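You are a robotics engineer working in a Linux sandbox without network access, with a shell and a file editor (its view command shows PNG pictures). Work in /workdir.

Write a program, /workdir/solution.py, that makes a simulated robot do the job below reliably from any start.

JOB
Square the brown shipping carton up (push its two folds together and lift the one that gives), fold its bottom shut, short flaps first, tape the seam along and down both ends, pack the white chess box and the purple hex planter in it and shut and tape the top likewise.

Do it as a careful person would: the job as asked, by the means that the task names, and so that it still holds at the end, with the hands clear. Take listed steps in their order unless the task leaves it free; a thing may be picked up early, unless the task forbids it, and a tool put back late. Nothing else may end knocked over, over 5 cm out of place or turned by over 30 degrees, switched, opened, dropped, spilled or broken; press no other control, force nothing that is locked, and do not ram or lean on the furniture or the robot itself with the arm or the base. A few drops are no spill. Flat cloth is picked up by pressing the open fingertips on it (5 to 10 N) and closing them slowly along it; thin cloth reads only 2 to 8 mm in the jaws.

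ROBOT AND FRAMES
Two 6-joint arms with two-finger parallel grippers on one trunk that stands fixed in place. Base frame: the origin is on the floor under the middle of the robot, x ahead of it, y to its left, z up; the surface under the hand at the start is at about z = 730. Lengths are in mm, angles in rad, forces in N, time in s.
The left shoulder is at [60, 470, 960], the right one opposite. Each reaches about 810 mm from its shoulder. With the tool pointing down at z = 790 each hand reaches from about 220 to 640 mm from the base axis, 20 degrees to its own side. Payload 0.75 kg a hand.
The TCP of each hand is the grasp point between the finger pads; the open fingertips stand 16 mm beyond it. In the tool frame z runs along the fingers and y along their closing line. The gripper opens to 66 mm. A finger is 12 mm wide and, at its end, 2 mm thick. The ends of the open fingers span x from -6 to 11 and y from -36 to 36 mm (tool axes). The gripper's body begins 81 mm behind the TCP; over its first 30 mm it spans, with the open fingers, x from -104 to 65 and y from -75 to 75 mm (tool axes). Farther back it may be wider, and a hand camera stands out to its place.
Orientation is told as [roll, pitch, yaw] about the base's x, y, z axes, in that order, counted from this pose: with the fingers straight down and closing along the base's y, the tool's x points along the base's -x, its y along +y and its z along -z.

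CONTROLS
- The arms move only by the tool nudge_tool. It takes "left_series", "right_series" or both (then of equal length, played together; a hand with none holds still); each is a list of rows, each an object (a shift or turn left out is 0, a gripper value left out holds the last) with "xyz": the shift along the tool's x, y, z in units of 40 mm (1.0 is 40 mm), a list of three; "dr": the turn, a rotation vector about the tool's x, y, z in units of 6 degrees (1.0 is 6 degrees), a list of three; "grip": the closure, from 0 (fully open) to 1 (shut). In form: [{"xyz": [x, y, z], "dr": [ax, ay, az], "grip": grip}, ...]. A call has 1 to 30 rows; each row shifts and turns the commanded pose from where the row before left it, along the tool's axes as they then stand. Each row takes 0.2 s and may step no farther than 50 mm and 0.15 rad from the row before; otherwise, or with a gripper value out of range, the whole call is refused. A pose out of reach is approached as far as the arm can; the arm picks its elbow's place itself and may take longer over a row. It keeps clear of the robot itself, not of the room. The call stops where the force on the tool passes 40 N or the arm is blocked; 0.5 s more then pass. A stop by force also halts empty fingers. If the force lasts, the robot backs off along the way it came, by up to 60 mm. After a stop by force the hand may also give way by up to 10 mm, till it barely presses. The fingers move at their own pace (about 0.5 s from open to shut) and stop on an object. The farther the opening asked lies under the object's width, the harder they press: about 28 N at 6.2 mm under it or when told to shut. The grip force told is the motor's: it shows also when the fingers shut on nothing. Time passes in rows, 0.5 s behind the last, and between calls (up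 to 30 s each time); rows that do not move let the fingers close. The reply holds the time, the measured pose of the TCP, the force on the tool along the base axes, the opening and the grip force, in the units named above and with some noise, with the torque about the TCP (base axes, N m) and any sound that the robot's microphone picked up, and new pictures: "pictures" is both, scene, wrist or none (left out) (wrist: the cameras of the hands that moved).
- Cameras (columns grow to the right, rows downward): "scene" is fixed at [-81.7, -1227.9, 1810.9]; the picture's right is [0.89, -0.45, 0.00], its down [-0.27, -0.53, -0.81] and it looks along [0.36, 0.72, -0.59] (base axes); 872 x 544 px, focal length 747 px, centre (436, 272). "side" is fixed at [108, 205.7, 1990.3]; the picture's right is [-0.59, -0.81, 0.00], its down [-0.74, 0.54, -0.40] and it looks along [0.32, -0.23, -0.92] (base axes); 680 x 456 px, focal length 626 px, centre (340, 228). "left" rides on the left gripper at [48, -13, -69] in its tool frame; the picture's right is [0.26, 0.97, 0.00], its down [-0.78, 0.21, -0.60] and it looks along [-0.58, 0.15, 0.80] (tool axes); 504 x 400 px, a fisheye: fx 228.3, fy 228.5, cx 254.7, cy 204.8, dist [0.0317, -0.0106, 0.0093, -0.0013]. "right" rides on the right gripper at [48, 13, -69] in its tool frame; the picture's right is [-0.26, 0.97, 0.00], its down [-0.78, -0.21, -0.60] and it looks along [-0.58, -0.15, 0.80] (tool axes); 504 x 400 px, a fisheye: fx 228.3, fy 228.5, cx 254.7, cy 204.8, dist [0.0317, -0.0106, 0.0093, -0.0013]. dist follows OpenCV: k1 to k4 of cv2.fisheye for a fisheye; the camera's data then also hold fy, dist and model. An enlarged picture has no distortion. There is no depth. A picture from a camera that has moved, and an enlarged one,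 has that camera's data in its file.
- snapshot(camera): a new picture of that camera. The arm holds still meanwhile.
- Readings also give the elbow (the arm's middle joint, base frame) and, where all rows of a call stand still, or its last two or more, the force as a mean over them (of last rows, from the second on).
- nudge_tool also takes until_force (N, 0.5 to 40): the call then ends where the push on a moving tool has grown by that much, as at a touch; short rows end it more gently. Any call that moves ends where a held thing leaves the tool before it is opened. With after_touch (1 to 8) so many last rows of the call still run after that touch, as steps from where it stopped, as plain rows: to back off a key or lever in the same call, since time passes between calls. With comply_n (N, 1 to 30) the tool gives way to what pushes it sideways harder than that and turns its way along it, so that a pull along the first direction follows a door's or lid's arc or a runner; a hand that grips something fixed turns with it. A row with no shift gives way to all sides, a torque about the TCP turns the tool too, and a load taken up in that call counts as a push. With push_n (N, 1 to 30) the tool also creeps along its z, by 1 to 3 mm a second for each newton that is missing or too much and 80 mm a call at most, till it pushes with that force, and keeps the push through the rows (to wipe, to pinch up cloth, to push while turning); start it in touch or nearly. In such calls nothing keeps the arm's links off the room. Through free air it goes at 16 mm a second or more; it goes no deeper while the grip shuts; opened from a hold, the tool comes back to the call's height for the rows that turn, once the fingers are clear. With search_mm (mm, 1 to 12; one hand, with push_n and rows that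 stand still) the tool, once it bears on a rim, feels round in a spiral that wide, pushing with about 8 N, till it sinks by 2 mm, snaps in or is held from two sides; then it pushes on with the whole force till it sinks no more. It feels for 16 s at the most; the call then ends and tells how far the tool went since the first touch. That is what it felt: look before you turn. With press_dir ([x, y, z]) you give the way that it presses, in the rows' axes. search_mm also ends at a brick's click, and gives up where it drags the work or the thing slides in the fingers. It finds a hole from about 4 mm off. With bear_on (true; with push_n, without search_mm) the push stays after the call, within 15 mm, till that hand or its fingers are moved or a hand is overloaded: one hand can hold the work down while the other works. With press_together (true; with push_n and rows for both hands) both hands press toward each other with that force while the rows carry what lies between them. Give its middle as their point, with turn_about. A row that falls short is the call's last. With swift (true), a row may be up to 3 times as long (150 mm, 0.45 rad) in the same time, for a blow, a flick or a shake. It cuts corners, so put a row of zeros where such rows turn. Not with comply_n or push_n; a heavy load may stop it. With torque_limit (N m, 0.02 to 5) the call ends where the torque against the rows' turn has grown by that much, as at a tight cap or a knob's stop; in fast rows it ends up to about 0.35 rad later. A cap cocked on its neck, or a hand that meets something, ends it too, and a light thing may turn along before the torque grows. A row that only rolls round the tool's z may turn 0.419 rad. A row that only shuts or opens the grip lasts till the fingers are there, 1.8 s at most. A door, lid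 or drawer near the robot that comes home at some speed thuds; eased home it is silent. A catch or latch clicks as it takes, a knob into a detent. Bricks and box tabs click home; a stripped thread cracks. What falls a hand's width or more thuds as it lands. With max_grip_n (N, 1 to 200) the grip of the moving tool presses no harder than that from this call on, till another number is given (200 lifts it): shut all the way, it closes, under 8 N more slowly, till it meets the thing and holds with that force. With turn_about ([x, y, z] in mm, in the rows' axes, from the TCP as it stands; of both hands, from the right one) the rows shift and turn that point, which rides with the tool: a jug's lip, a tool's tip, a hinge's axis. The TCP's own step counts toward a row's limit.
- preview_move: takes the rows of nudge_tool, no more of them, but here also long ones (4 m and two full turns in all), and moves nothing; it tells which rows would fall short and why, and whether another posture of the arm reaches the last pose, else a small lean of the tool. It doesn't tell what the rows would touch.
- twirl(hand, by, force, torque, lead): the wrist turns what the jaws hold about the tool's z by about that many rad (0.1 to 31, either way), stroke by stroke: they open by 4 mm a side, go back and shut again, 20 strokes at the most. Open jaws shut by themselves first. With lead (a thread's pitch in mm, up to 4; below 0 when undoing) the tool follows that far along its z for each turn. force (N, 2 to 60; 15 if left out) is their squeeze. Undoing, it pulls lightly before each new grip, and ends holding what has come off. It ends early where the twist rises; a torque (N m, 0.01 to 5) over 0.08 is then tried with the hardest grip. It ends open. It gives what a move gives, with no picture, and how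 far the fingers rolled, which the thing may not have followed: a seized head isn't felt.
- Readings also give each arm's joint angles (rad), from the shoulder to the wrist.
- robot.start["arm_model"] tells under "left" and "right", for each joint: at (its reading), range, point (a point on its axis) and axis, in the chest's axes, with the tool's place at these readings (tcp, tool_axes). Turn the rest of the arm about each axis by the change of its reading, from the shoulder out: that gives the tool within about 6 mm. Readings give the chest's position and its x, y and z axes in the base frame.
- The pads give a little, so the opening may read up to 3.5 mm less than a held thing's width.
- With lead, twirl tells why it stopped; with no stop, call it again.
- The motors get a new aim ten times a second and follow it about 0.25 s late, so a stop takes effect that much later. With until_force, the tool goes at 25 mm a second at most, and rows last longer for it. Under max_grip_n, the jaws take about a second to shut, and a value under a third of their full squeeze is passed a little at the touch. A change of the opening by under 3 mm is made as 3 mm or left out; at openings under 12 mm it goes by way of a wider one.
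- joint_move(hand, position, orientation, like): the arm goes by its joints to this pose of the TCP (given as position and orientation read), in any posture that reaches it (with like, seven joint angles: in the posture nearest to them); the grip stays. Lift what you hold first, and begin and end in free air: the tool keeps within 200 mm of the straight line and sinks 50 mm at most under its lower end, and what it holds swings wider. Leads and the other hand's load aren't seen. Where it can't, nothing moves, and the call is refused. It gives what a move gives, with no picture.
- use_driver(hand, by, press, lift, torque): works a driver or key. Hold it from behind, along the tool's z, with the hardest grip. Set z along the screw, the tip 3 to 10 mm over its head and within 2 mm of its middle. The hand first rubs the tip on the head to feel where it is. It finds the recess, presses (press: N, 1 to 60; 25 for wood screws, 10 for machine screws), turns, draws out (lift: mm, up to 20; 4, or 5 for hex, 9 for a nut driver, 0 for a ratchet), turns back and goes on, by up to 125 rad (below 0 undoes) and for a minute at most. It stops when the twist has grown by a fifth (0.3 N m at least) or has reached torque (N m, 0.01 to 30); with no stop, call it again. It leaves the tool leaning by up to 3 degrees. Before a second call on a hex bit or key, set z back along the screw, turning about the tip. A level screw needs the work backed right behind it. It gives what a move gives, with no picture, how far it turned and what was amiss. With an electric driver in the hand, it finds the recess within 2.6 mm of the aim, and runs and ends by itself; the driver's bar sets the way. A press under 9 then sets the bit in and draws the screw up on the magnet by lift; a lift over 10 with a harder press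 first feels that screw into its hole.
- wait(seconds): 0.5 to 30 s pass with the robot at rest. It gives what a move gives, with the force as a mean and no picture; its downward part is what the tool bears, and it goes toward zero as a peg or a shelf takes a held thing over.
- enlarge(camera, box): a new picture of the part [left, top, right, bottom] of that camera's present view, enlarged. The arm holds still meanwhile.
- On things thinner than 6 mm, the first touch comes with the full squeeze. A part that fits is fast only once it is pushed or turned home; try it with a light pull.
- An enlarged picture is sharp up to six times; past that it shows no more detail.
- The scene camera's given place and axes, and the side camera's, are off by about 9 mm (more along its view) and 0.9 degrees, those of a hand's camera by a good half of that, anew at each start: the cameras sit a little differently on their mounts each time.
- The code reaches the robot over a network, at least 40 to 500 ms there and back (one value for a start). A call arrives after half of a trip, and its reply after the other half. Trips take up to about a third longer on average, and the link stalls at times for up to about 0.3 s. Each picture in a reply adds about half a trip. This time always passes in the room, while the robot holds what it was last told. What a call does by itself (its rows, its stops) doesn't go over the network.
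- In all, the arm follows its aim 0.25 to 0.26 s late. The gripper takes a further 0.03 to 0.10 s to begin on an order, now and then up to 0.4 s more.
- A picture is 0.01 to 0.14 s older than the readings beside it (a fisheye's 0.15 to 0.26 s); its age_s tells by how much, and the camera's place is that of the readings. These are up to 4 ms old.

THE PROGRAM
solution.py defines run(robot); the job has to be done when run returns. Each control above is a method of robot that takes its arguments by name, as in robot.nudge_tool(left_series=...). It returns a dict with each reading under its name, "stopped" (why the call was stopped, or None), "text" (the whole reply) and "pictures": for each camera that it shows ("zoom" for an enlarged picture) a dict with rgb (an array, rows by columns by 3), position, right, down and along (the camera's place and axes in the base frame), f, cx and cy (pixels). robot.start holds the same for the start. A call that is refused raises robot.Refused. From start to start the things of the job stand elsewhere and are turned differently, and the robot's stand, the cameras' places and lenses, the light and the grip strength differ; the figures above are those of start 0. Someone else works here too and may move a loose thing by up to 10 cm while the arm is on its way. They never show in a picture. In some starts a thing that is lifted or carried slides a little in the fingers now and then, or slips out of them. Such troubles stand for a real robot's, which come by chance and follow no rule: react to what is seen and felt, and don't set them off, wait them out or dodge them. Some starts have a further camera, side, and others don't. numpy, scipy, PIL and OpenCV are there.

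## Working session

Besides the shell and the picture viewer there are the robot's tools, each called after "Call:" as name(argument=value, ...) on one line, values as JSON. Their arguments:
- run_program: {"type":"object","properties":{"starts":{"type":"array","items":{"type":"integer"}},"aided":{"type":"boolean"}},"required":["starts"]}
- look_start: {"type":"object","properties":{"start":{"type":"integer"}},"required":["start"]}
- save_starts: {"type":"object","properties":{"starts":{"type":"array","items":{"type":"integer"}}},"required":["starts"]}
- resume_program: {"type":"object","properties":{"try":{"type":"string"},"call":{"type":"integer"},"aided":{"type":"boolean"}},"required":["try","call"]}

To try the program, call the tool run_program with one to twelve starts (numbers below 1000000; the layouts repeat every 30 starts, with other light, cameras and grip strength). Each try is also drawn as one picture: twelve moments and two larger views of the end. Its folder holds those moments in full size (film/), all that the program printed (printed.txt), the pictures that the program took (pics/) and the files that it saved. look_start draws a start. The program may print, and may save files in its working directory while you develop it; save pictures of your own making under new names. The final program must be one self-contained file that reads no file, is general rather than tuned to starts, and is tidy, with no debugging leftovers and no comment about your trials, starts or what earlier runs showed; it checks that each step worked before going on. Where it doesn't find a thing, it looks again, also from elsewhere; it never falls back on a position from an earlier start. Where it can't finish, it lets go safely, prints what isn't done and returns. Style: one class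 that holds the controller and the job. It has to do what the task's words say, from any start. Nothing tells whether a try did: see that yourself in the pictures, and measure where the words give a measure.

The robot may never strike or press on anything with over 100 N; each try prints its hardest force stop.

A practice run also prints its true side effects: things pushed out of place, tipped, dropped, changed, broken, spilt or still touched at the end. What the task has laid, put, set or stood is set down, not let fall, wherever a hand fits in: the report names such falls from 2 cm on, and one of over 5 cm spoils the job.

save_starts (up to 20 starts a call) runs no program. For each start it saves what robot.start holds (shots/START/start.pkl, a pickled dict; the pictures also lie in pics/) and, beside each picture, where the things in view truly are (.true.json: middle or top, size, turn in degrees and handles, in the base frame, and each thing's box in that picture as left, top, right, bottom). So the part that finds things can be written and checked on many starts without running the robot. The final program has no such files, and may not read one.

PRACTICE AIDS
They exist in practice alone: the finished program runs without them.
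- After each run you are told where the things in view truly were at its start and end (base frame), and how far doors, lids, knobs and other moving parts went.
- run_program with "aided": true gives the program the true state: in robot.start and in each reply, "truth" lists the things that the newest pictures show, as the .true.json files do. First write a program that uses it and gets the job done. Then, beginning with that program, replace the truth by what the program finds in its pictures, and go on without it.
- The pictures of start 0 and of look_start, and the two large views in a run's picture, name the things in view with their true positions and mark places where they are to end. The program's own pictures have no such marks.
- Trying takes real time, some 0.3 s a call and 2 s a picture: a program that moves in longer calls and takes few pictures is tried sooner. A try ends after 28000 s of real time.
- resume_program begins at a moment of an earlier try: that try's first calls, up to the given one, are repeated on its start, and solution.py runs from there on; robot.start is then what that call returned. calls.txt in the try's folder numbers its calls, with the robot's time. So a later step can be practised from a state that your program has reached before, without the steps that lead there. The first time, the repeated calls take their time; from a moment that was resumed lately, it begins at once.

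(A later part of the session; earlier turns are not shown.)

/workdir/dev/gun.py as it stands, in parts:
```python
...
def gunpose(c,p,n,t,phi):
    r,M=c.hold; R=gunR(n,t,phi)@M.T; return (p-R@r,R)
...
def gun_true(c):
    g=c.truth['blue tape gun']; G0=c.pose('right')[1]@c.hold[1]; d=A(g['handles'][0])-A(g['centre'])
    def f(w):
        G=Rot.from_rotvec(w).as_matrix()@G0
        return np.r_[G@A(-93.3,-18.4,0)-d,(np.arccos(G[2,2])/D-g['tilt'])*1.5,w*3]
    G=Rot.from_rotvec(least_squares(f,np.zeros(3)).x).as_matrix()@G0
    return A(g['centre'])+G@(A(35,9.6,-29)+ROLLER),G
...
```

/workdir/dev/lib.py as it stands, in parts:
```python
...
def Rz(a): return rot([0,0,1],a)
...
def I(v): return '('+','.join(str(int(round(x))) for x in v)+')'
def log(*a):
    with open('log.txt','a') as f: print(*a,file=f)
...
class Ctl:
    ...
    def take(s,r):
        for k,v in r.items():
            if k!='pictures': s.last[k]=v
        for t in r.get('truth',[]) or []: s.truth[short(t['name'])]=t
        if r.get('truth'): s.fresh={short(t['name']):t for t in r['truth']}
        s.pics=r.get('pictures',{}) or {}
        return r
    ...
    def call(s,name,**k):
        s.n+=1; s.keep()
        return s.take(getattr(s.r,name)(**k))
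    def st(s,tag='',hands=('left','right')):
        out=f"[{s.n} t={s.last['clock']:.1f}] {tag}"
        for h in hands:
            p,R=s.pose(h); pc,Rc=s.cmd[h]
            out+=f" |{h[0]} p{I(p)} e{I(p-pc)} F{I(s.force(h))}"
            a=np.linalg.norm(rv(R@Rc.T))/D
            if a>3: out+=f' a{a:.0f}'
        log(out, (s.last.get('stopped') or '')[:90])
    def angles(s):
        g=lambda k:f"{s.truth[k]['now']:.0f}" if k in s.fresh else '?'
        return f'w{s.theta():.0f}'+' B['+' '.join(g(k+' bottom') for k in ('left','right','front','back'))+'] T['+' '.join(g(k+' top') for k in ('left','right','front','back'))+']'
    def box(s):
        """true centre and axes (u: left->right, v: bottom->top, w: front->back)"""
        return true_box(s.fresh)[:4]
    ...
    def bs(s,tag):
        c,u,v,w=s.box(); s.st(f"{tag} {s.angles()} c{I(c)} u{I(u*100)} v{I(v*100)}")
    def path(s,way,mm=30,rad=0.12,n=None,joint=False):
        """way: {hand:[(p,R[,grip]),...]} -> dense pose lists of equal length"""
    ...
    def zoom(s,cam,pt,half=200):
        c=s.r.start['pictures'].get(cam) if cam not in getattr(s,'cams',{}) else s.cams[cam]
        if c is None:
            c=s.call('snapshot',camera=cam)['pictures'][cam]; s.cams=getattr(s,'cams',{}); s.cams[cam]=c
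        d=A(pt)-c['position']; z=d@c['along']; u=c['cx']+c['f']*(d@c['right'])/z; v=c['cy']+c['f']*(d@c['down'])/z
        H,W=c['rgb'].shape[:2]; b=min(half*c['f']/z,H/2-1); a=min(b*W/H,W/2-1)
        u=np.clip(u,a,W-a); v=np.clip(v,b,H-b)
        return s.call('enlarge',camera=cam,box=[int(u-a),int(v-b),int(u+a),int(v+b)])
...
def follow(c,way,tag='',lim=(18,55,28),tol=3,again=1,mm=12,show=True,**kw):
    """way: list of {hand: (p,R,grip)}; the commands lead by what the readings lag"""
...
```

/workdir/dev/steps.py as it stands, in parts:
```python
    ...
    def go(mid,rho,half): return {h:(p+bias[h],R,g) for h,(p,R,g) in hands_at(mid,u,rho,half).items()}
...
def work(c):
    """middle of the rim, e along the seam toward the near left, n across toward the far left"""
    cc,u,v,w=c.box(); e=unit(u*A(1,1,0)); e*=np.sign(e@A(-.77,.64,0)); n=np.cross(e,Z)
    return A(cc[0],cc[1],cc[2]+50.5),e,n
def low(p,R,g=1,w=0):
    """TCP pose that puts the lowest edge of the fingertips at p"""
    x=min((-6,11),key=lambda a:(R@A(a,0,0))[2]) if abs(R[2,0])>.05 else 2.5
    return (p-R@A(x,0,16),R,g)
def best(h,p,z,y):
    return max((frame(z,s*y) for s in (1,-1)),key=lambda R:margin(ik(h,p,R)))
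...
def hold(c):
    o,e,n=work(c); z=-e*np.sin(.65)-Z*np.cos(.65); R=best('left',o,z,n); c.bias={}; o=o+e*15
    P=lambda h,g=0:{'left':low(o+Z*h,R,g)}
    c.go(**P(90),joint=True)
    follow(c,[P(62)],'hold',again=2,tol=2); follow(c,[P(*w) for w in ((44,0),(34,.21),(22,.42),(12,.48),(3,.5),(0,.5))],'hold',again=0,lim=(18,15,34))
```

View /workdir/view/a.png

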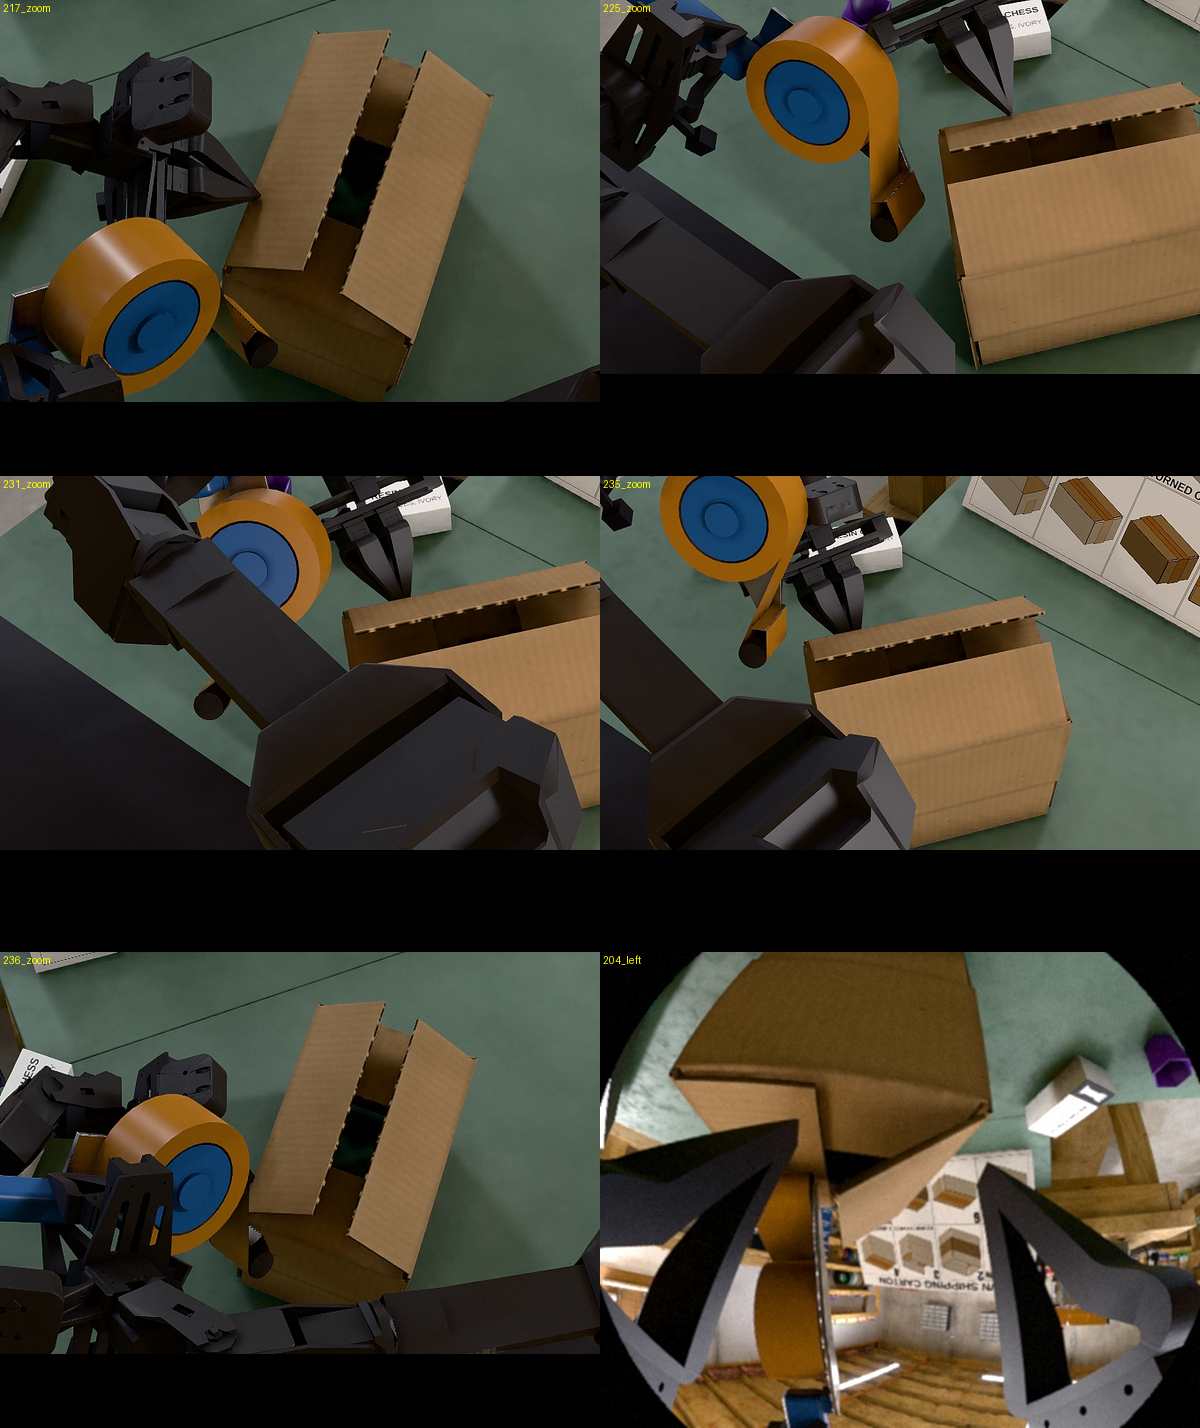

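```bash
cd /workdir; ls runs/041*/pics/*.png runs/041*/film | xargs -n1 basename | tr '\n' ' '; cat runs/041*/printed.txt | head; python3 - <<'E'
from PIL import Image
import glob
a=Image.open(glob.glob('/workdir/runs/040*/pics/201_zoom.png')[0]); print(a.size)
a=a.crop((130,170,470,400)).resize((1020,690),Image.LANCZOS); a.save('/workdir/view/a.png')
E
```

```text
201_side.png 204_left.png 205_side.png 216_side.png 217_zoom.png 218_side.png 224_scene.png 225_zoom.png 226_side.png 231_zoom.png 232_side.png 235_zoom.png 236_zoom.png film: 00_231s.png 01_231s.png 02_245s.png 03_245s.png 04_260s.png 05_260s.png 06_275s.png 07_275s.png 08_285s.png 09_285s.png 10_301s.png 11_301s.png (872, 544)
```

View /workdir/view/a.png

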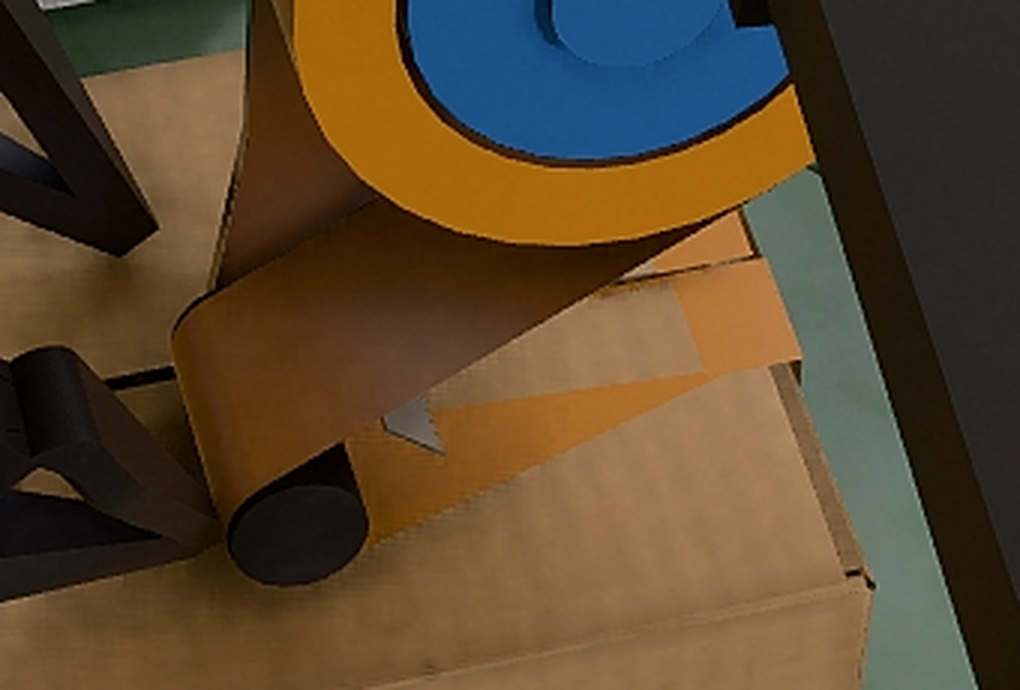

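```bash
cd /workdir
cat >> dev/gun.py <<'E'
def glide(c,pts,tag='g',mm=5,fix=(.5,.6,0),**kw):
    """one call through pts: (roller centre, into-surface normal, travel, phi, press); fix: gains (along, side, normal)"""
    r=c.go(right=[gunpose(c,p+n*press+c.gb,n,t,phi) for p,n,t,phi,press in pts],mm=mm,rad=.06,**kw)
    p,n,t,phi,press=pts[-1]; ro,G=gun_true(c); e=p-ro; b=np.cross(n,t)
    c.gb=c.gb+sum(k*a*(e@a) for k,a in zip(fix,(t,b,n)))
    ph=np.degrees(np.arctan2(G[:,0]@t,G[:,0]@n)); cc=c.box()[0]
    x=[l for l in r['text'].split('\n') if 'heard' in l.lower()]
    c.st(f"{tag} gap{e@n:.1f} along{-e@t:.0f} side{-e@b:.0f} phi{ph:.0f} ax({G[:,2]@n/D:.0f},{G[:,2]@t/D:.0f}){'' if 'blue tape gun' in c.fresh else '?'} w{c.last['right_width']:.1f} {c.angles()[:18]} c{I(cc[:2])} {x or ''}",['right'])
    return not r['stopped']
E
cat > solution.py <<'E'
import sys; sys.path.insert(0,'/workdir/dev')
from steps import *
from gun import *
def run(robot):
    c=Ctl(robot); c.hold,c.gb,c.cmd=pickle.load(open('/tmp/hold.pkl','rb')); c.call('snapshot',camera='side')
    o,e,n=work(c); w=o-e*(109+12.5); top=o+Z*(4+12.5)
    glide(c,[(w-Z*55,e,Z,-70,20)],'press',fix=(0,0,0))
    glide(c,[(w-Z*25,e,Z,-70,20)],'up',fix=(1,.5,0),pictures='wrist'); c.call('snapshot',camera='side')
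    glide(c,[(w+Z*5,e,Z,-70,20)],'up',fix=(.7,.5,0))
    glide(c,[(w+Z*22,e,Z,-70,14)],'up',fix=(.7,.5,0))
    glide(c,[(top-e*104+Z*5,-Z,e,20,0)],'over',fix=(.7,.5,0))
    glide(c,[(top-e*102,-Z,e,15,25)],'down',fix=(.5,.5,0))
    c.zoom('scene',w,120); c.call('snapshot',camera='side')
    for s,phi in ((-85,8),(-68,2),(-52,-4)): glide(c,[(top+e*s,-Z,e,phi,25)],'top',mm=4)
    c.zoom('scene',w,120); c.call('snapshot',camera='left'); c.call('snapshot',camera='right'); c.call('snapshot',camera='side')
E
```

```text
(no output)
```

Call:
resume_program(try="039_start2", call=144, aided=true)

```text
start 2: the program ran to its end; ended at 256 s after 18 calls; force stops 0; side effects: order carton back bottom is still touched; order gun is still touched; picture: runs/042_start2/film.png
truly, at the start (base frame, mm): brown shipping carton middle [385.0, -88.0, 732.0], turned -100.0 degrees; white chess box middle [536.0, 98.0, 749.0], turned -46.0 degrees; brown shipping carton inside top [341.0, -80.0, 803.0], turned -100.0 degrees; purple hex planter middle [477.0, 228.0, 751.0], turned -63.0 degrees; brown shipping carton back wall middle [361.0, -225.0, 741.0], turned to 178.0 degrees (shut 90.0, open 0.0); brown shipping carton back bottom flap middle [276.0, -211.0, 741.0], turned to 0.0 degrees (shut 90.0, open 0.0); brown shipping carton back top flap middle [447.0, -240.0, 741.0], turned to 0.0 degrees (shut 90.0, open 0.0); brown shipping carton right bottom flap middle [274.0, -246.0, 734.0], turned to -0.0 degrees (shut 90.0, open 0.0); brown shipping carton left wall middle [391.0, -53.0, 738.0], turned to 2.0 degrees (shut 90.0, open 0.0); brown shipping carton front bottom flap middle [300.0, -73.0, 732.0], turned to 0.0 degrees (shut 90.0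, open 0.0); brown shipping carton front top flap middle [470.0, -102.0, 732.0], turned to 0.0 degrees (shut 90.0, open 0.0); brown shipping carton left bottom flap middle [310.0, -39.0, 738.0], turned to 0.0 degrees (shut 90.0, open 0.0); brown shipping carton left top flap middle [472.0, -67.0, 738.0], turned to 0.0 degrees (shut 90.0, open 0.0); carton leaflet middle [779.0, -173.0, 863.0], turned -94.0 degrees
truly, at the end (base frame, mm): brown shipping carton middle [409.0, -40.0, 851.0], turned 139.0 degrees; white chess box middle [541.0, 104.0, 749.0], turned -41.0 degrees; brown shipping carton inside top [362.0, -94.0, 896.0], turned 139.0 degrees; purple hex planter middle [477.0, 228.0, 751.0], turned -63.0 degrees; brown shipping carton back bottom flap middle [336.0, -119.0, 902.0], turned to 90.4 degrees (shut 90.0, open 0.0); brown shipping carton front bottom flap middle [386.0, -67.0, 902.0], turned to 90.4 degrees (shut 90.0, open 0.0); brown shipping carton right bottom flap middle [307.0, -46.0, 898.0], turned to 90.8 degrees (shut 90.0, open 0.0); blue tape gun middle [429.0, -162.0, 1058.0], turned -77.0 degrees; brown shipping carton left bottom flap middle [414.0, -139.0, 898.0], turned to 90.7 degrees (shut 90.0, open 0.0); brown shipping carton back wall middle [312.0, -146.0, 851.0], turned to 91.2 degrees (shut 90.0, open 0.0); brown shipping carton right wall middle [280.0, -22.0, 851.0], turned to 88.8 degrees (shut 90.0, open 0.0); brown shipping carton left wall middle [441.0, -163.0, 851.0], turned to 88.8 degrees (shut 90.0, open 0.0); brown shipping carton back top flap middle [313.0, -145.0, 765.0], turned to 1.8 degrees (shut 90.0, open 0.0); brown shipping carton right top flap middle [281.0, -22.0, 769.0], turned to 0.0 degrees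 (shut 90.0, open 0.0); brown shipping carton left top flap middle [440.0, -163.0, 769.0], turned to 1.2 degrees (shut 90.0, open 0.0); carton leaflet middle [779.0, -173.0, 863.0], turned -94.0 degrees
truly, parts that move: brown shipping carton back wall turns from 90 (shut) to 0 (open) degrees: 178 at the start, 91.2 to 178 on the way, 91.2 at the end; brown shipping carton back bottom flap turns from 90 (shut) to 0 (open) degrees: 0 at the start, 0 to 90.4 on the way, 90.4 at the end; brown shipping carton back top flap turns from 90 (shut) to 0 (open) degrees: 0 at the start, 0 to 1.8 on the way, 1.8 at the end; brown shipping carton right bottom flap turns from 90 (shut) to 0 (open) degrees: -0 at the start, -0 to 90.8 on the way, 90.8 at the end; brown shipping carton left wall turns from 90 (shut) to 0 (open) degrees: 2 at the start, 2 to 88.8 on the way, 88.8 at the end; brown shipping carton front bottom flap turns from 90 (shut) to 0 (open) degrees: 0 at the start, 0 to 90.4 on the way, 90.4 at the end; brown shipping carton front top flap turns from 90 (shut) to 0 (open) degrees: 0 at the start, 0 to 0 on the way, 0 at the end; brown shipping carton left bottom flap turns from 90 (shut) to 0 (open) degrees: 0 at the start, 0 to 90.7 on the way, 90.7 at the end
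```

```bash
cd /workdir; tools/lg | cut -c1-175; tools/mont.py L zoom left right -c 2 -w 560 -r 181 999
```

```text
/workdir/runs/042_start2
state restored 0.0
[146 234.8] press gap-1.0 along-2 side8 phi-71 ax(5,2) w22.0 w89 B[91 90 88 90] c(361,-93)  |r p(523,-224,1011) e(12,-16,-10) F(17,1,-3)
[147 236.8] up gap0.9 along-11 side-10 phi-72 ax(-4,2) w22.0 w89 B[91 90 88 90] c(361,-93)  |r p(521,-225,1032) e(10,-17,-18) F(4,-3,-11)
[149 240.0] up gap-10.2 along10 side7 phi-71 ax(2,2) w22.0 w89 B[91 90 88 90] c(361,-93)  |r p(520,-216,1082) e(5,-11,-9) F(-5,-4,-7)
[150 241.4] up gap-17.0 along5 side1 phi-71 ax(-1,2) w22.0 w89 B[91 90 88 90] c(361,-93)  |r p(516,-213,1094) e(-1,-2,-8) F(-9,-2,-10)
[151 242.6] over gap1.2 along-3 side7 phi18 ax(-2,2) w22.0 w89 B[91 90 88 90] c(361,-93)  |r p(517,-213,1091) e(4,-4,-7) F(10,4,1)
[152 244.6] down gap-1.4 along14 side9 phi19 ax(-0,1) w22.0 w89 B[91 90 90 90] c(361,-93) ['heard: rip'] |r p(503,-204,1082) e(5,-4,7) F(11,2,8)
[156 248.6] top gap-2.1 along7 side6 phi12 ax(0,2) w22.0 w89 B[91 91 90 90] c(361,-93)  |r p(477,-185,1094) e(6,-3,11) F(10,3,9)
[157 251.2] top gap-2.0 along3 side5 phi6 ax(-0,7) w22.0 w89 B[91 91 90 90] c(361,-93) ['heard: rip'] |r p(450,-167,1103) e(5,-3,14) F(7,2,11)
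[158 253.8] top gap-2.2 along3 side-1 phi0 ax(-0,4) w22.0 w89 B[91 91 90 90] c(361,-93) ['heard: rip'] |r p(424,-147,1110) e(7,-3,18) F(7,3,12)
/workdir/runs/042_start2 5 (1120, 1332)
```

View /workdir/view/a.png

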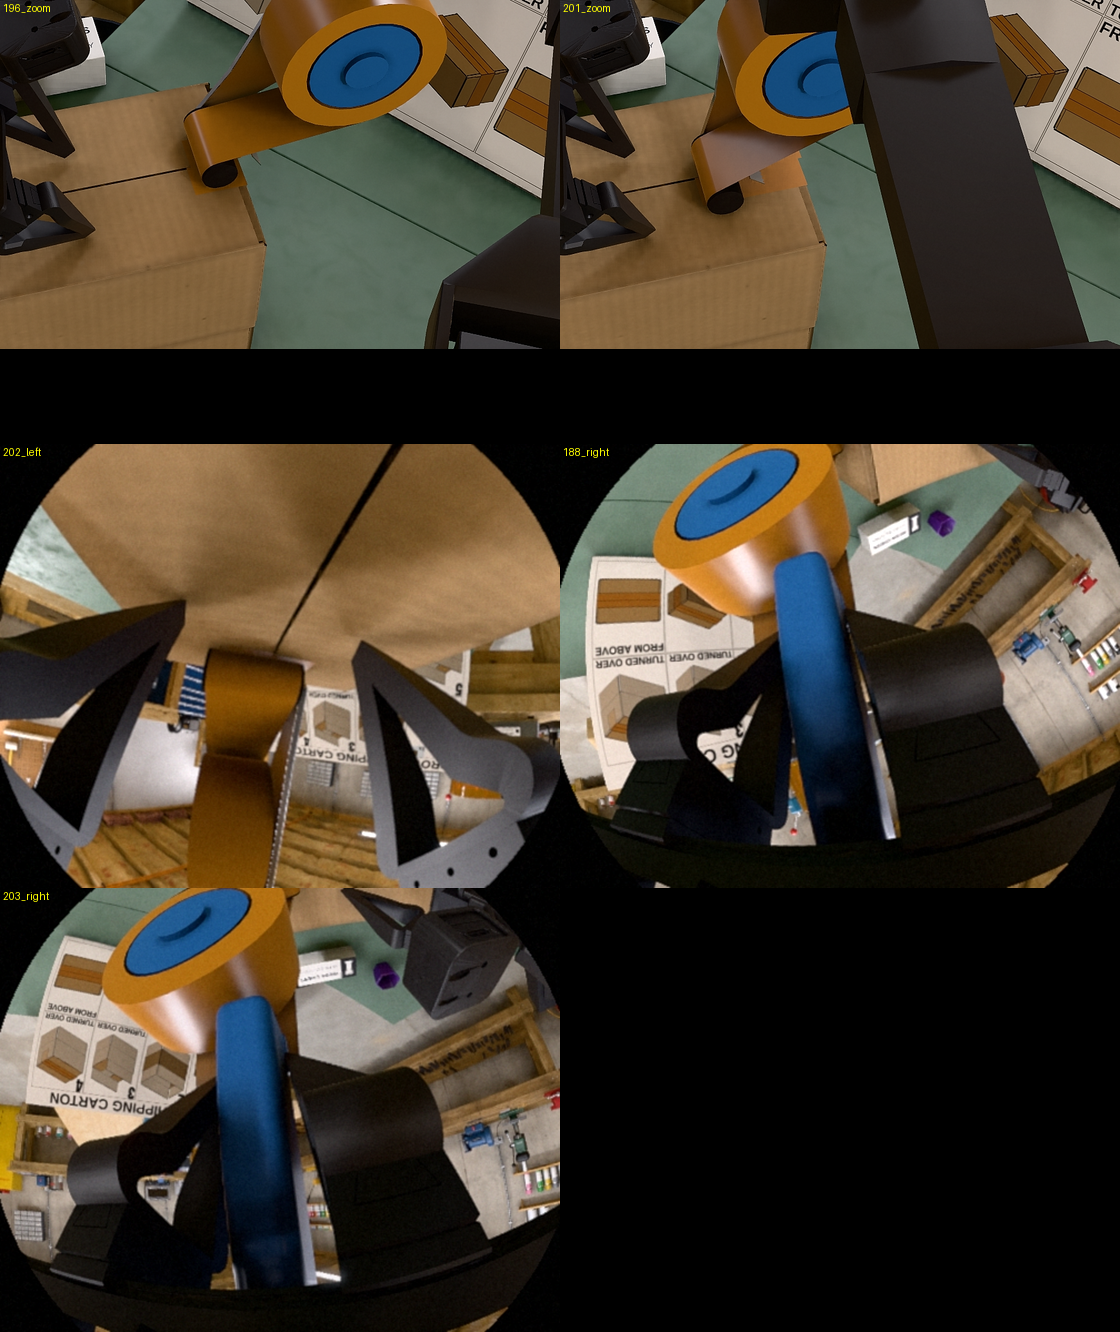

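```bash
cd /workdir; cat > solution.py <<'E'
import sys; sys.path.insert(0,'/workdir/dev')
from steps import *
from gun import *
def run(robot):
    c=Ctl(robot); c.call('snapshot',camera='side')
    o,e,n=work(c); top=o+Z*(4+12.5)
    p,R=c.cmd['left']; c.go(left=(p+Z*85+e*5,None),mm=10); c.bs('left up'); c.go(left=(p+Z*110+e*110+n*30,None)); c.call('snapshot',camera='left'); c.call('snapshot',camera='side'); c.bs('away')
    z=Rz(-110*D)@X*np.sin(58*D)-Z*np.cos(58*D); p=o+Z*4+n*45+e*10; R=best('left',p,z,np.cross(Z,z)); c.bias={}
    c.go(left=low(p+Z*70+n*60+e*60,R),joint=True); follow(c,[{'left':low(p+Z*25,R)}],'side',again=1); c.go(left=(c.cmd['left'][0]-Z*55,None),mm=10); c.bs('side hold')
    for s,phi in ((-15,-14),(20,-26),(50,-37),(80,-47),(100,-54)): glide(c,[(top+e*s,-Z,e,phi,22)],'top',mm=4)
    c.zoom('side',o,150); c.call('snapshot',camera='left'); c.call('snapshot',camera='side')
E
```

```text
(no output)
```

Call:
resume_program(try="042_start2", call=158, aided=true)

```text
start 2: the program crashed; ended at 288 s after 13 calls; force stops 0; side effects: order carton front bottom is still touched; order gun is still touched; picture: runs/043_start2/film.png
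truly, at the start (base frame, mm): brown shipping carton middle [385.0, -88.0, 732.0], turned -100.0 degrees; white chess box middle [536.0, 98.0, 749.0], turned -46.0 degrees; brown shipping carton inside top [341.0, -80.0, 803.0], turned -100.0 degrees; purple hex planter middle [477.0, 228.0, 751.0], turned -63.0 degrees; brown shipping carton back wall middle [361.0, -225.0, 741.0], turned to 178.0 degrees (shut 90.0, open 0.0); brown shipping carton back bottom flap middle [276.0, -211.0, 741.0], turned to 0.0 degrees (shut 90.0, open 0.0); brown shipping carton back top flap middle [447.0, -240.0, 741.0], turned to 0.0 degrees (shut 90.0, open 0.0); brown shipping carton right bottom flap middle [274.0, -246.0, 734.0], turned to -0.0 degrees (shut 90.0, open 0.0); brown shipping carton left wall middle [391.0, -53.0, 738.0], turned to 2.0 degrees (shut 90.0, open 0.0); brown shipping carton front bottom flap middle [300.0, -73.0, 732.0], turned to 0.0 degrees (shut 90.0, open 0.0); brown shipping carton front top flap middle [470.0, -102.0, 732.0], turned to 0.0 degrees (shut 90.0, open 0.0); brown shipping carton left bottom flap middle [310.0, -39.0, 738.0], turned to 0.0 degrees (shut 90.0, open 0.0); brown shipping carton left top flap middle [472.0, -67.0, 738.0], turned to 0.0 degrees (shut 90.0, open 0.0); carton leaflet middle [779.0, -173.0, 863.0], turned -94.0 degrees
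truly, at the end (base frame, mm): brown shipping carton middle [410.0, -39.0, 851.0], turned 139.0 degrees; white chess box middle [541.0, 104.0, 749.0], turned -41.0 degrees; brown shipping carton inside top [363.0, -92.0, 896.0], turned 139.0 degrees; purple hex planter middle [477.0, 228.0, 751.0], turned -63.0 degrees; brown shipping carton front bottom flap middle [387.0, -65.0, 902.0], turned to 90.6 degrees (shut 90.0, open 0.0); brown shipping carton right bottom flap middle [308.0, -45.0, 896.0], turned to 92.9 degrees (shut 90.0, open 0.0); brown shipping carton back bottom flap middle [337.0, -118.0, 902.0], turned to 90.5 degrees (shut 90.0, open 0.0); blue tape gun middle [253.0, 19.0, 1036.0], turned -50.0 degrees; brown shipping carton left bottom flap middle [416.0, -138.0, 896.0], turned to 94.1 degrees (shut 90.0, open 0.0); brown shipping carton right wall middle [282.0, -21.0, 851.0], turned to 88.8 degrees (shut 90.0, open 0.0); brown shipping carton back wall middle [313.0, -144.0, 851.0], turned to 91.2 degrees (shut 90.0, open 0.0); brown shipping carton left wall middle [442.0, -162.0, 851.0], turned to 88.8 degrees (shut 90.0, open 0.0); brown shipping carton front top flap middle [410.0, -39.0, 765.0], turned to 0.4 degrees (shut 90.0, open 0.0); brown shipping carton right top flap middle [282.0, -21.0, 769.0], turned to 0.0 degrees (shut 90.0, open 0.0); brown shipping carton back top flap middle [313.0, -144.0, 765.0], turned to 0.6 degrees (shut 90.0, open 0.0); brown shipping carton left top flap middle [441.0, -162.0, 769.0], turned to 1.2 degrees (shut 90.0, open 0.0)
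truly, parts that move: brown shipping carton back wall turns from 90 (shut) to 0 (open) degrees: 178 at the start, 91.2 to 178 on the way, 91.2 at the end; brown shipping carton back bottom flap turns from 90 (shut) to 0 (open) degrees: 0 at the start, 0 to 90.5 on the way, 90.5 at the end; brown shipping carton back top flap turns from 90 (shut) to 0 (open) degrees: 0 at the start, -0.5 to 1.8 on the way, 0.6 at the end; brown shipping carton right bottom flap turns from 90 (shut) to 0 (open) degrees: -0 at the start, -0 to 92.9 on the way, 92.9 at the end; brown shipping carton left wall turns from 90 (shut) to 0 (open) degrees: 2 at the start, 2 to 88.8 on the way, 88.8 at the end; brown shipping carton front bottom flap turns from 90 (shut) to 0 (open) degrees: 0 at the start, 0 to 90.6 on the way, 90.6 at the end; brown shipping carton front top flap turns from 90 (shut) to 0 (open) degrees: 0 at the start, 0 to 1.3 on the way, 0.4 at the end; brown shipping carton left bottom flap turns from 90 (shut) to 0 (open) degrees: 0 at the start, 0 to 94.1 on the way, 94.1 at the end
Traceback (most recent call last):
  File "solution.py", line 10, in run
    for s,phi in ((-15,-14),(20,-26),(50,-37),(80,-47),(100,-54)): glide(c,[(top+e*s,-Z,e,phi,22)],'top',mm=4)
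                                                                   ~~~~~^^^^^^^^^^^^^^^^^^^^^^^^^^^^^^^^^^^^^^
  File "/workdir/dev/gun.py", line 61, in glide
    r=c.go(right=[gunpose(c,p+n*press+c.gb,n,t,phi) for p,n,t,phi,press in pts],mm=mm,rad=.06,**kw)
  File "/workdir/dev/lib.py", line 149, in go
    if margin(q)<0.01 or np.abs(q-q0).max()>1.0: raise RuntimeError(f'{h} cannot reach {I(t[0])} z{I(t[1][:,2]*100)} q={q} from {q0}')
                                                 ^^^^^^^^^^^^^^^^^^^^^^^^^^^^^^^^^^^^^^^^^^^^^^^^^^^^^^^^^^^^^^^^^^^^^^^^^^^^^^^^^^^^^
RuntimeError: right cannot reach (184,95,1046) z(87,-6,-49) q=None from [ 1.65  1.01  0.3  -1.09  1.83  0.21]
```

```bash
cd /workdir; tools/lg | cut -c1-175; tools/mont.py L zoom left right -c 2 -w 560 -r 200 999
```

```text
/workdir/runs/043_start2
state restored 0.2
[160 256.9] left up w89 B[91 91 90 90] T[1 0 ? -0] c(363,-91,851) u(-75,66,0) v(0,0,-100) |l p(342,-78,955) e(3,8,-46) F(0,1,-5) a5 |r p(422,-146,1110) e(5,-2,18) F(6,3,10)
[161 258.5] away w89 B[91 91 90 90] T[1 0 1 -0] c(362,-91,851) u(-75,66,0) v(0,0,-100) |l p(284,8,999) e(4,2,-28) F(4,-11,2) a4 |r p(422,-146,1110) e(5,-2,18) F(6,3,10)
[166 267.5] side0 err14 w0/18 w89 B[91 91 90 90] T[1 0 1 0] c(362,-91,851) u(-75,66,0) v(0,0,-100) |l p(387,-43,935) e(2,11,-29) F(-11,10,0) a4 |r p(421,-146,1110) e(4,-2,19) 
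[167 269.5] side hold w89 B[91 91 90 90] T[1 0 1 0] c(362,-91,851) u(-75,66,0) v(0,0,-100) |l p(392,-53,930) e(7,0,21) F(5,-4,22) |r p(421,-146,1110) e(4,-2,18) F(4,1,9)
[168 273.9] top gap-1.5 along-7 side-10 phi-12 ax(-1,1) w21.7 w89 B[92 92 90 90] c(362,-92) ['heard: rip'] |r p(372,-103,1117) e(8,-5,22) F(0,-5,7) a3
[169 278.7] top gap-1.2 along-32 side-13 phi-32 ax(-3,2) w22.9 w89 B[93 93 90 90] c(362,-92)  |r p(321,-48,1107) e(10,-5,18) F(1,-6,6) a3
[170 283.7] top gap-1.0 along-24 side-12 phi-45 ax(-5,3) w23.2 w89 B[93 93 90 90] c(362,-92)  |r p(269,10,1090) e(12,-5,14) F(0,-12,5) a3
[171 288.4] top gap0.2 along-15 side-8 phi-56 ax(-9,3) w23.6 w89 B[94 93 91 90] c(362,-92) ['heard: snap, rip'] |r p(221,63,1066) e(11,-4,7) F(2,-18,0)
/workdir/runs/043_start2 1 (560, 444)
```

View /workdir/view/a.png

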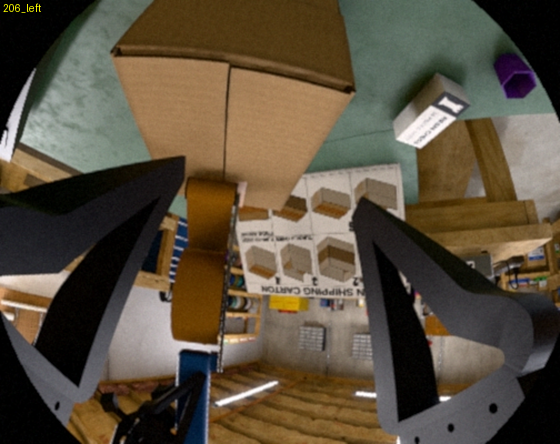

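```bash
cd /workdir; ls runs/043*/film; python3 - <<'E'
from PIL import Image
import glob
print(Image.open(glob.glob('/workdir/runs/043*/film.png')[0]).size)
E
cat > solution.py <<'E'
import sys; sys.path.insert(0,'/workdir/dev')
from steps import *
from gun import *
def run(robot):
    c=Ctl(robot); c.call('snapshot',camera='side')
    o,e,n=work(c); top=o+Z*(4+12.5)
    c.zoom('side',o,130); c.zoom('scene',o,130); c.call('snapshot',camera='left')
    c.go(right=(c.cmd['right'][0]+Z*70-e*20,None),mm=10); c.zoom('side',o,130); c.zoom('scene',o,130); c.bs('up')
E
```

```text
00_231s.png
01_231s.png
02_245s.png
03_245s.png
04_258s.png
05_258s.png
06_274s.png
07_274s.png
08_288s.png
09_288s.png
10_288s.png
11_288s.png
(1280, 1000)
```

Call:
resume_program(try="043_start2", call=171, aided=true)

```text
start 2: the program ran to its end; ended at 294 s after 9 calls; force stops 0; side effects: order carton front bottom is still touched; order gun is still touched; picture: runs/044_start2/film.png
truly, at the start (base frame, mm): brown shipping carton middle [385.0, -88.0, 732.0], turned -100.0 degrees; white chess box middle [536.0, 98.0, 749.0], turned -46.0 degrees; brown shipping carton inside top [341.0, -80.0, 803.0], turned -100.0 degrees; purple hex planter middle [477.0, 228.0, 751.0], turned -63.0 degrees; brown shipping carton back wall middle [361.0, -225.0, 741.0], turned to 178.0 degrees (shut 90.0, open 0.0); brown shipping carton back bottom flap middle [276.0, -211.0, 741.0], turned to 0.0 degrees (shut 90.0, open 0.0); brown shipping carton back top flap middle [447.0, -240.0, 741.0], turned to 0.0 degrees (shut 90.0, open 0.0); brown shipping carton right bottom flap middle [274.0, -246.0, 734.0], turned to -0.0 degrees (shut 90.0, open 0.0); brown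 shipping carton left wall middle [391.0, -53.0, 738.0], turned to 2.0 degrees (shut 90.0, open 0.0); brown shipping carton front bottom flap middle [300.0, -73.0, 732.0], turned to 0.0 degrees (shut 90.0, open 0.0); brown shipping carton front top flap middle [470.0, -102.0, 732.0], turned to 0.0 degrees (shut 90.0, open 0.0); brown shipping carton left bottom flap middle [310.0, -39.0, 738.0], turned to 0.0 degrees (shut 90.0, open 0.0); brown shipping carton left top flap middle [472.0, -67.0, 738.0], turned to 0.0 degrees (shut 90.0, open 0.0); carton leaflet middle [779.0, -173.0, 863.0], turned -94.0 degrees
truly, at the end (base frame, mm): brown shipping carton middle [410.0, -39.0, 851.0], turned 139.0 degrees; white chess box middle [541.0, 104.0, 749.0], turned -41.0 degrees; brown shipping carton inside top [363.0, -92.0, 896.0], turned 139.0 degrees; purple hex planter middle [477.0, 228.0, 751.0], turned -63.0 degrees; brown shipping carton front bottom flap middle [387.0, -65.0, 902.0], turned to 90.6 degrees (shut 90.0, open 0.0); brown shipping carton right bottom flap middle [308.0, -45.0, 896.0], turned to 92.9 degrees (shut 90.0, open 0.0); brown shipping carton back bottom flap middle [337.0, -118.0, 902.0], turned to 90.5 degrees (shut 90.0, open 0.0); blue tape gun middle [251.0, 17.0, 1086.0], turned -50.0 degrees; brown shipping carton left bottom flap middle [416.0, -138.0, 895.0], turned to 94.4 degrees (shut 90.0, open 0.0); brown shipping carton right wall middle [282.0, -21.0, 851.0], turned to 88.8 degrees (shut 90.0, open 0.0); brown shipping carton back wall middle [313.0, -144.0, 851.0], turned to 91.2 degrees (shut 90.0, open 0.0); brown shipping carton left wall middle [442.0, -162.0, 851.0], turned to 88.8 degrees (shut 90.0, open 0.0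); brown shipping carton front top flap middle [410.0, -39.0, 765.0], turned to 0.4 degrees (shut 90.0, open 0.0); brown shipping carton right top flap middle [282.0, -21.0, 769.0], turned to 0.0 degrees (shut 90.0, open 0.0); brown shipping carton back top flap middle [313.0, -144.0, 765.0], turned to 0.6 degrees (shut 90.0, open 0.0); brown shipping carton left top flap middle [441.0, -162.0, 769.0], turned to 1.2 degrees (shut 90.0, open 0.0)
truly, parts that move: brown shipping carton back wall turns from 90 (shut) to 0 (open) degrees: 178 at the start, 91.2 to 178 on the way, 91.2 at the end; brown shipping carton back bottom flap turns from 90 (shut) to 0 (open) degrees: 0 at the start, 0 to 90.5 on the way, 90.5 at the end; brown shipping carton back top flap turns from 90 (shut) to 0 (open) degrees: 0 at the start, -0.5 to 1.8 on the way, 0.6 at the end; brown shipping carton right bottom flap turns from 90 (shut) to 0 (open) degrees: -0 at the start, -0 to 92.9 on the way, 92.9 at the end; brown shipping carton left wall turns from 90 (shut) to 0 (open) degrees: 2 at the start, 2 to 88.8 on the way, 88.8 at the end; brown shipping carton front bottom flap turns from 90 (shut) to 0 (open) degrees: 0 at the start, 0 to 90.6 on the way, 90.6 at the end; brown shipping carton front top flap turns from 90 (shut) to 0 (open) degrees: 0 at the start, 0 to 0.4 on the way, 0.4 at the end; brown shipping carton left bottom flap turns from 90 (shut) to 0 (open) degrees: 0 at the start, 0 to 94.4 on the way, 94.4 at the end
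```

```bash
cd /workdir; tools/lg | cut -c1-175; tools/mont.py L zoom -c 2 -w 640 -r 200 999
```

```text
/workdir/runs/044_start2
state restored 0.6
[178 293.4] up w89 B[94 93 91 90] T[1 0 0 1] c(362,-92,851) u(-75,66,0) v(0,0,-100) |l p(391,-54,930) e(5,-1,21) F(-2,3,23) |r p(221,58,1123) e(-4,5,-6) F(0,-19,-11)
/workdir/runs/044_start2 4 (1280, 858)
```

View /workdir/view/a.png

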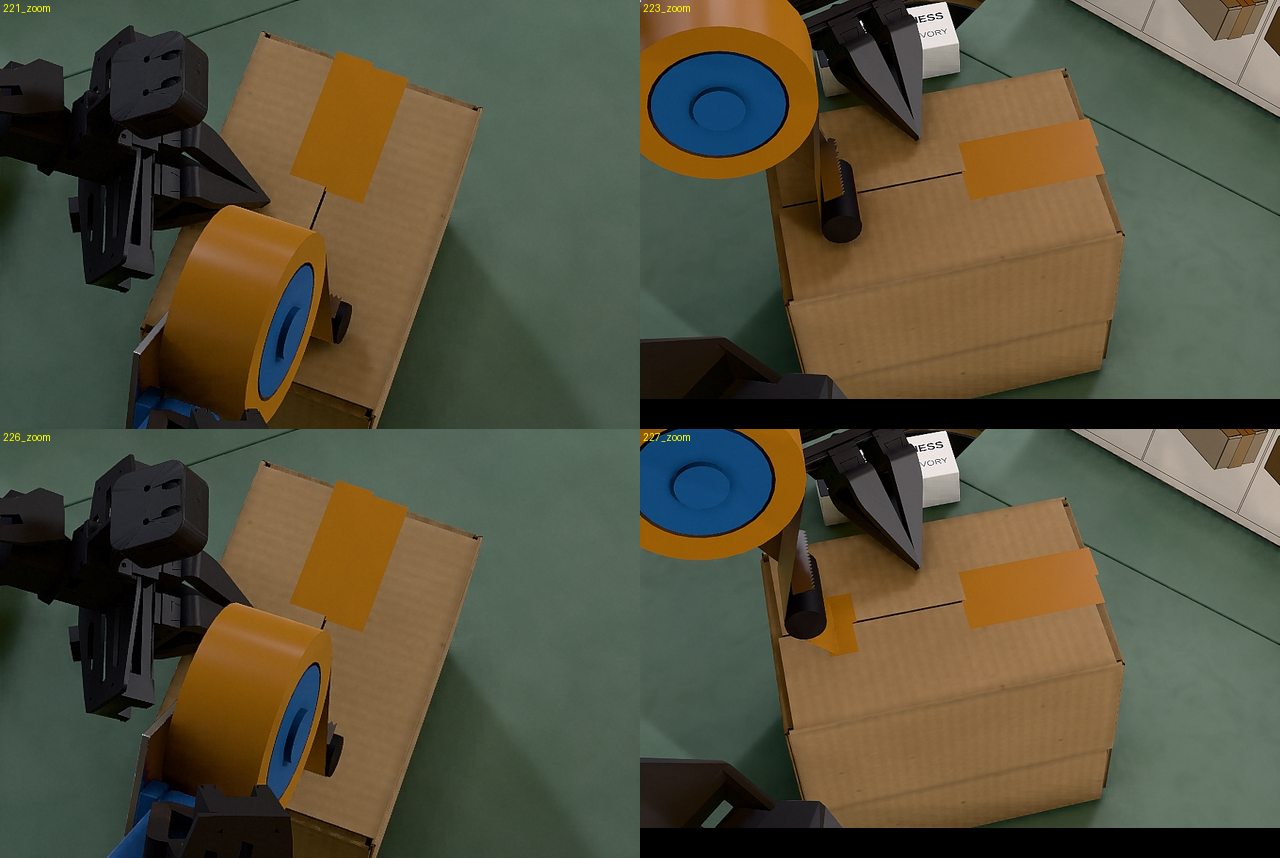

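```bash
cd /workdir
python3 - <<'E'
s=open('/workdir/dev/lib.py').read()
s=s.replace("""        s.pics=r.get""","""        for l in r.get('text','').split('\\n'):
            if l.startswith('heard'): log('   ',l,f"t={r['clock']:.1f}")
        s.pics=r.get""")
open('/workdir/dev/lib.py','w').write(s)
s=open('/workdir/dev/gun.py').read()
s=s.replace(" {x or ''}\"","\"")
open('/workdir/dev/gun.py','w').write(s)
E
cat > solution.py <<'E'
import sys; sys.path.insert(0,'/workdir/dev')
from steps import *
from gun import *
def run(robot):
    c=Ctl(robot); c.call('snapshot',camera='side')
    o,e,n=work(c); top=o+Z*4
    for k in range(7):
        c.go(right=(c.cmd['right'][0]+Z*10-e*8,None),mm=5); ro,G=gun_true(c); c.st(f"rol {I([(ro-top)@a for a in (e,n,Z)])}",['right'])
    c.zoom('scene',o+Z*40,160); c.call('snapshot',camera='side')
    c.go(right=gunpose(c,top-e*60+Z*110,-Z,e,0)); c.go(right=gunpose(c,top-e*260+Z*60,-Z,e,-10),pictures='wrist');  c.zoom('scene',o+Z*40,160)
E
```

```text
(no output)
```

Call:
resume_program(try="044_start2", call=178, aided=true)

```text
start 2: the program ran to its end; ended at 310 s after 14 calls; force stops 0; side effects: order carton front bottom is still touched; order gun is still touched; picture: runs/045_start2/film.png
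truly, at the start (base frame, mm): brown shipping carton middle [385.0, -88.0, 732.0], turned -100.0 degrees; white chess box middle [536.0, 98.0, 749.0], turned -46.0 degrees; brown shipping carton inside top [341.0, -80.0, 803.0], turned -100.0 degrees; purple hex planter middle [477.0, 228.0, 751.0], turned -63.0 degrees; brown shipping carton back wall middle [361.0, -225.0, 741.0], turned to 178.0 degrees (shut 90.0, open 0.0); brown shipping carton back bottom flap middle [276.0, -211.0, 741.0], turned to 0.0 degrees (shut 90.0, open 0.0); brown shipping carton back top flap middle [447.0, -240.0, 741.0], turned to 0.0 degrees (shut 90.0, open 0.0); brown shipping carton right bottom flap middle [274.0, -246.0, 734.0], turned to -0.0 degrees (shut 90.0, open 0.0); brown shipping carton left wall middle [391.0, -53.0, 738.0], turned to 2.0 degrees (shut 90.0, open 0.0); brown shipping carton front bottom flap middle [300.0, -73.0, 732.0], turned to 0.0 degrees (shut 90.0, open 0.0); brown shipping carton front top flap middle [470.0, -102.0, 732.0], turned to 0.0 degrees (shut 90.0, open 0.0); brown shipping carton left bottom flap middle [310.0, -39.0, 738.0], turned to 0.0 degrees (shut 90.0, open 0.0); brown shipping carton left top flap middle [472.0, -67.0, 738.0], turned to 0.0 degrees (shut 90.0, open 0.0); carton leaflet middle [779.0, -173.0, 863.0], turned -94.0 degrees
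truly, at the end (base frame, mm): brown shipping carton middle [410.0, -39.0, 851.0], turned 139.0 degrees; white chess box middle [541.0, 104.0, 749.0], turned -41.0 degrees; brown shipping carton inside top [363.0, -92.0, 896.0], turned 139.0 degrees; purple hex planter middle [477.0, 228.0, 751.0], turned -63.0 degrees; brown shipping carton front bottom flap middle [387.0, -65.0, 902.0], turned to 90.6 degrees (shut 90.0, open 0.0); brown shipping carton right bottom flap middle [308.0, -45.0, 896.0], turned to 92.9 degrees (shut 90.0, open 0.0); brown shipping carton back bottom flap middle [337.0, -118.0, 902.0], turned to 90.4 degrees (shut 90.0, open 0.0); blue tape gun middle [574.0, -297.0, 1100.0], turned -50.0 degrees; brown shipping carton left bottom flap middle [416.0, -138.0, 895.0], turned to 94.5 degrees (shut 90.0, open 0.0); brown shipping carton right wall middle [282.0, -21.0, 851.0], turned to 88.8 degrees (shut 90.0, open 0.0); brown shipping carton back wall middle [313.0, -144.0, 851.0], turned to 91.2 degrees (shut 90.0, open 0.0); brown shipping carton left wall middle [442.0, -162.0, 851.0], turned to 88.8 degrees (shut 90.0, open 0.0); brown shipping carton front top flap middle [410.0, -39.0, 765.0], turned to 0.4 degrees (shut 90.0, open 0.0); brown shipping carton right top flap middle [282.0, -21.0, 769.0], turned to 0.0 degrees (shut 90.0, open 0.0); brown shipping carton back top flap middle [313.0, -144.0, 765.0], turned to 0.6 degrees (shut 90.0, open 0.0); brown shipping carton left top flap middle [441.0, -162.0, 769.0], turned to 1.2 degrees (shut 90.0, open 0.0)
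truly, parts that move: brown shipping carton back wall turns from 90 (shut) to 0 (open) degrees: 178 at the start, 91.2 to 178 on the way, 91.2 at the end; brown shipping carton back bottom flap turns from 90 (shut) to 0 (open) degrees: 0 at the start, 0 to 90.5 on the way, 90.4 at the end; brown shipping carton back top flap turns from 90 (shut) to 0 (open) degrees: 0 at the start, 0 to 0.6 on the way, 0.6 at the end; brown shipping carton right bottom flap turns from 90 (shut) to 0 (open) degrees: -0 at the start, -0 to 92.9 on the way, 92.9 at the end; brown shipping carton left wall turns from 90 (shut) to 0 (open) degrees: 2 at the start, 2 to 88.8 on the way, 88.8 at the end; brown shipping carton front bottom flap turns from 90 (shut) to 0 (open) degrees: 0 at the start, 0 to 90.6 on the way, 90.6 at the end; brown shipping carton front top flap turns from 90 (shut) to 0 (open) degrees: 0 at the start, 0 to 0.4 on the way, 0.4 at the end; brown shipping carton left bottom flap turns from 90 (shut) to 0 (open) degrees: 0 at the start, 0 to 94.5 on the way, 94.5 at the end
```

```bash
cd /workdir; tools/lg | cut -c1-175; tools/mont.py L zoom right -c 2 -w 560 -r 228 999
```

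```text
/workdir/runs/045_start2
state restored 0.3
[180 295.3] rol (78,-8,56) |r p(226,56,1126) e(-4,8,-12) F(0,-11,-10)
[181 296.7] rol (68,-6,58) |r p(232,54,1127) e(-5,11,-21) F(-1,9,-5)
[182 298.1] rol (61,-5,66) |r p(238,50,1135) e(-4,12,-24) F(-1,3,-9) a3
[183 299.5] rol (54,-2,75) |r p(245,44,1149) e(-4,12,-19) F(0,14,-2)
[184 300.9] rol (48,-1,85) |r p(251,39,1160) e(-3,12,-19) F(0,6,-6)
    heard: snap t=302.3
[185 302.3] rol (40,0,100) |r p(257,31,1173) e(-4,9,-15) F(0,-2,-7)
SHORT ['right hand out of reach, approached as far as the arm can: row 1 (row 1: the arm is stretched; short by 5.0 mm and 0.0 rad)']
[186 303.3] rol (39,1,101) |r p(257,31,1175) e(0,0,0) F(-1,-2,-6)
/workdir/runs/045_start2 3 (1120, 888)
```

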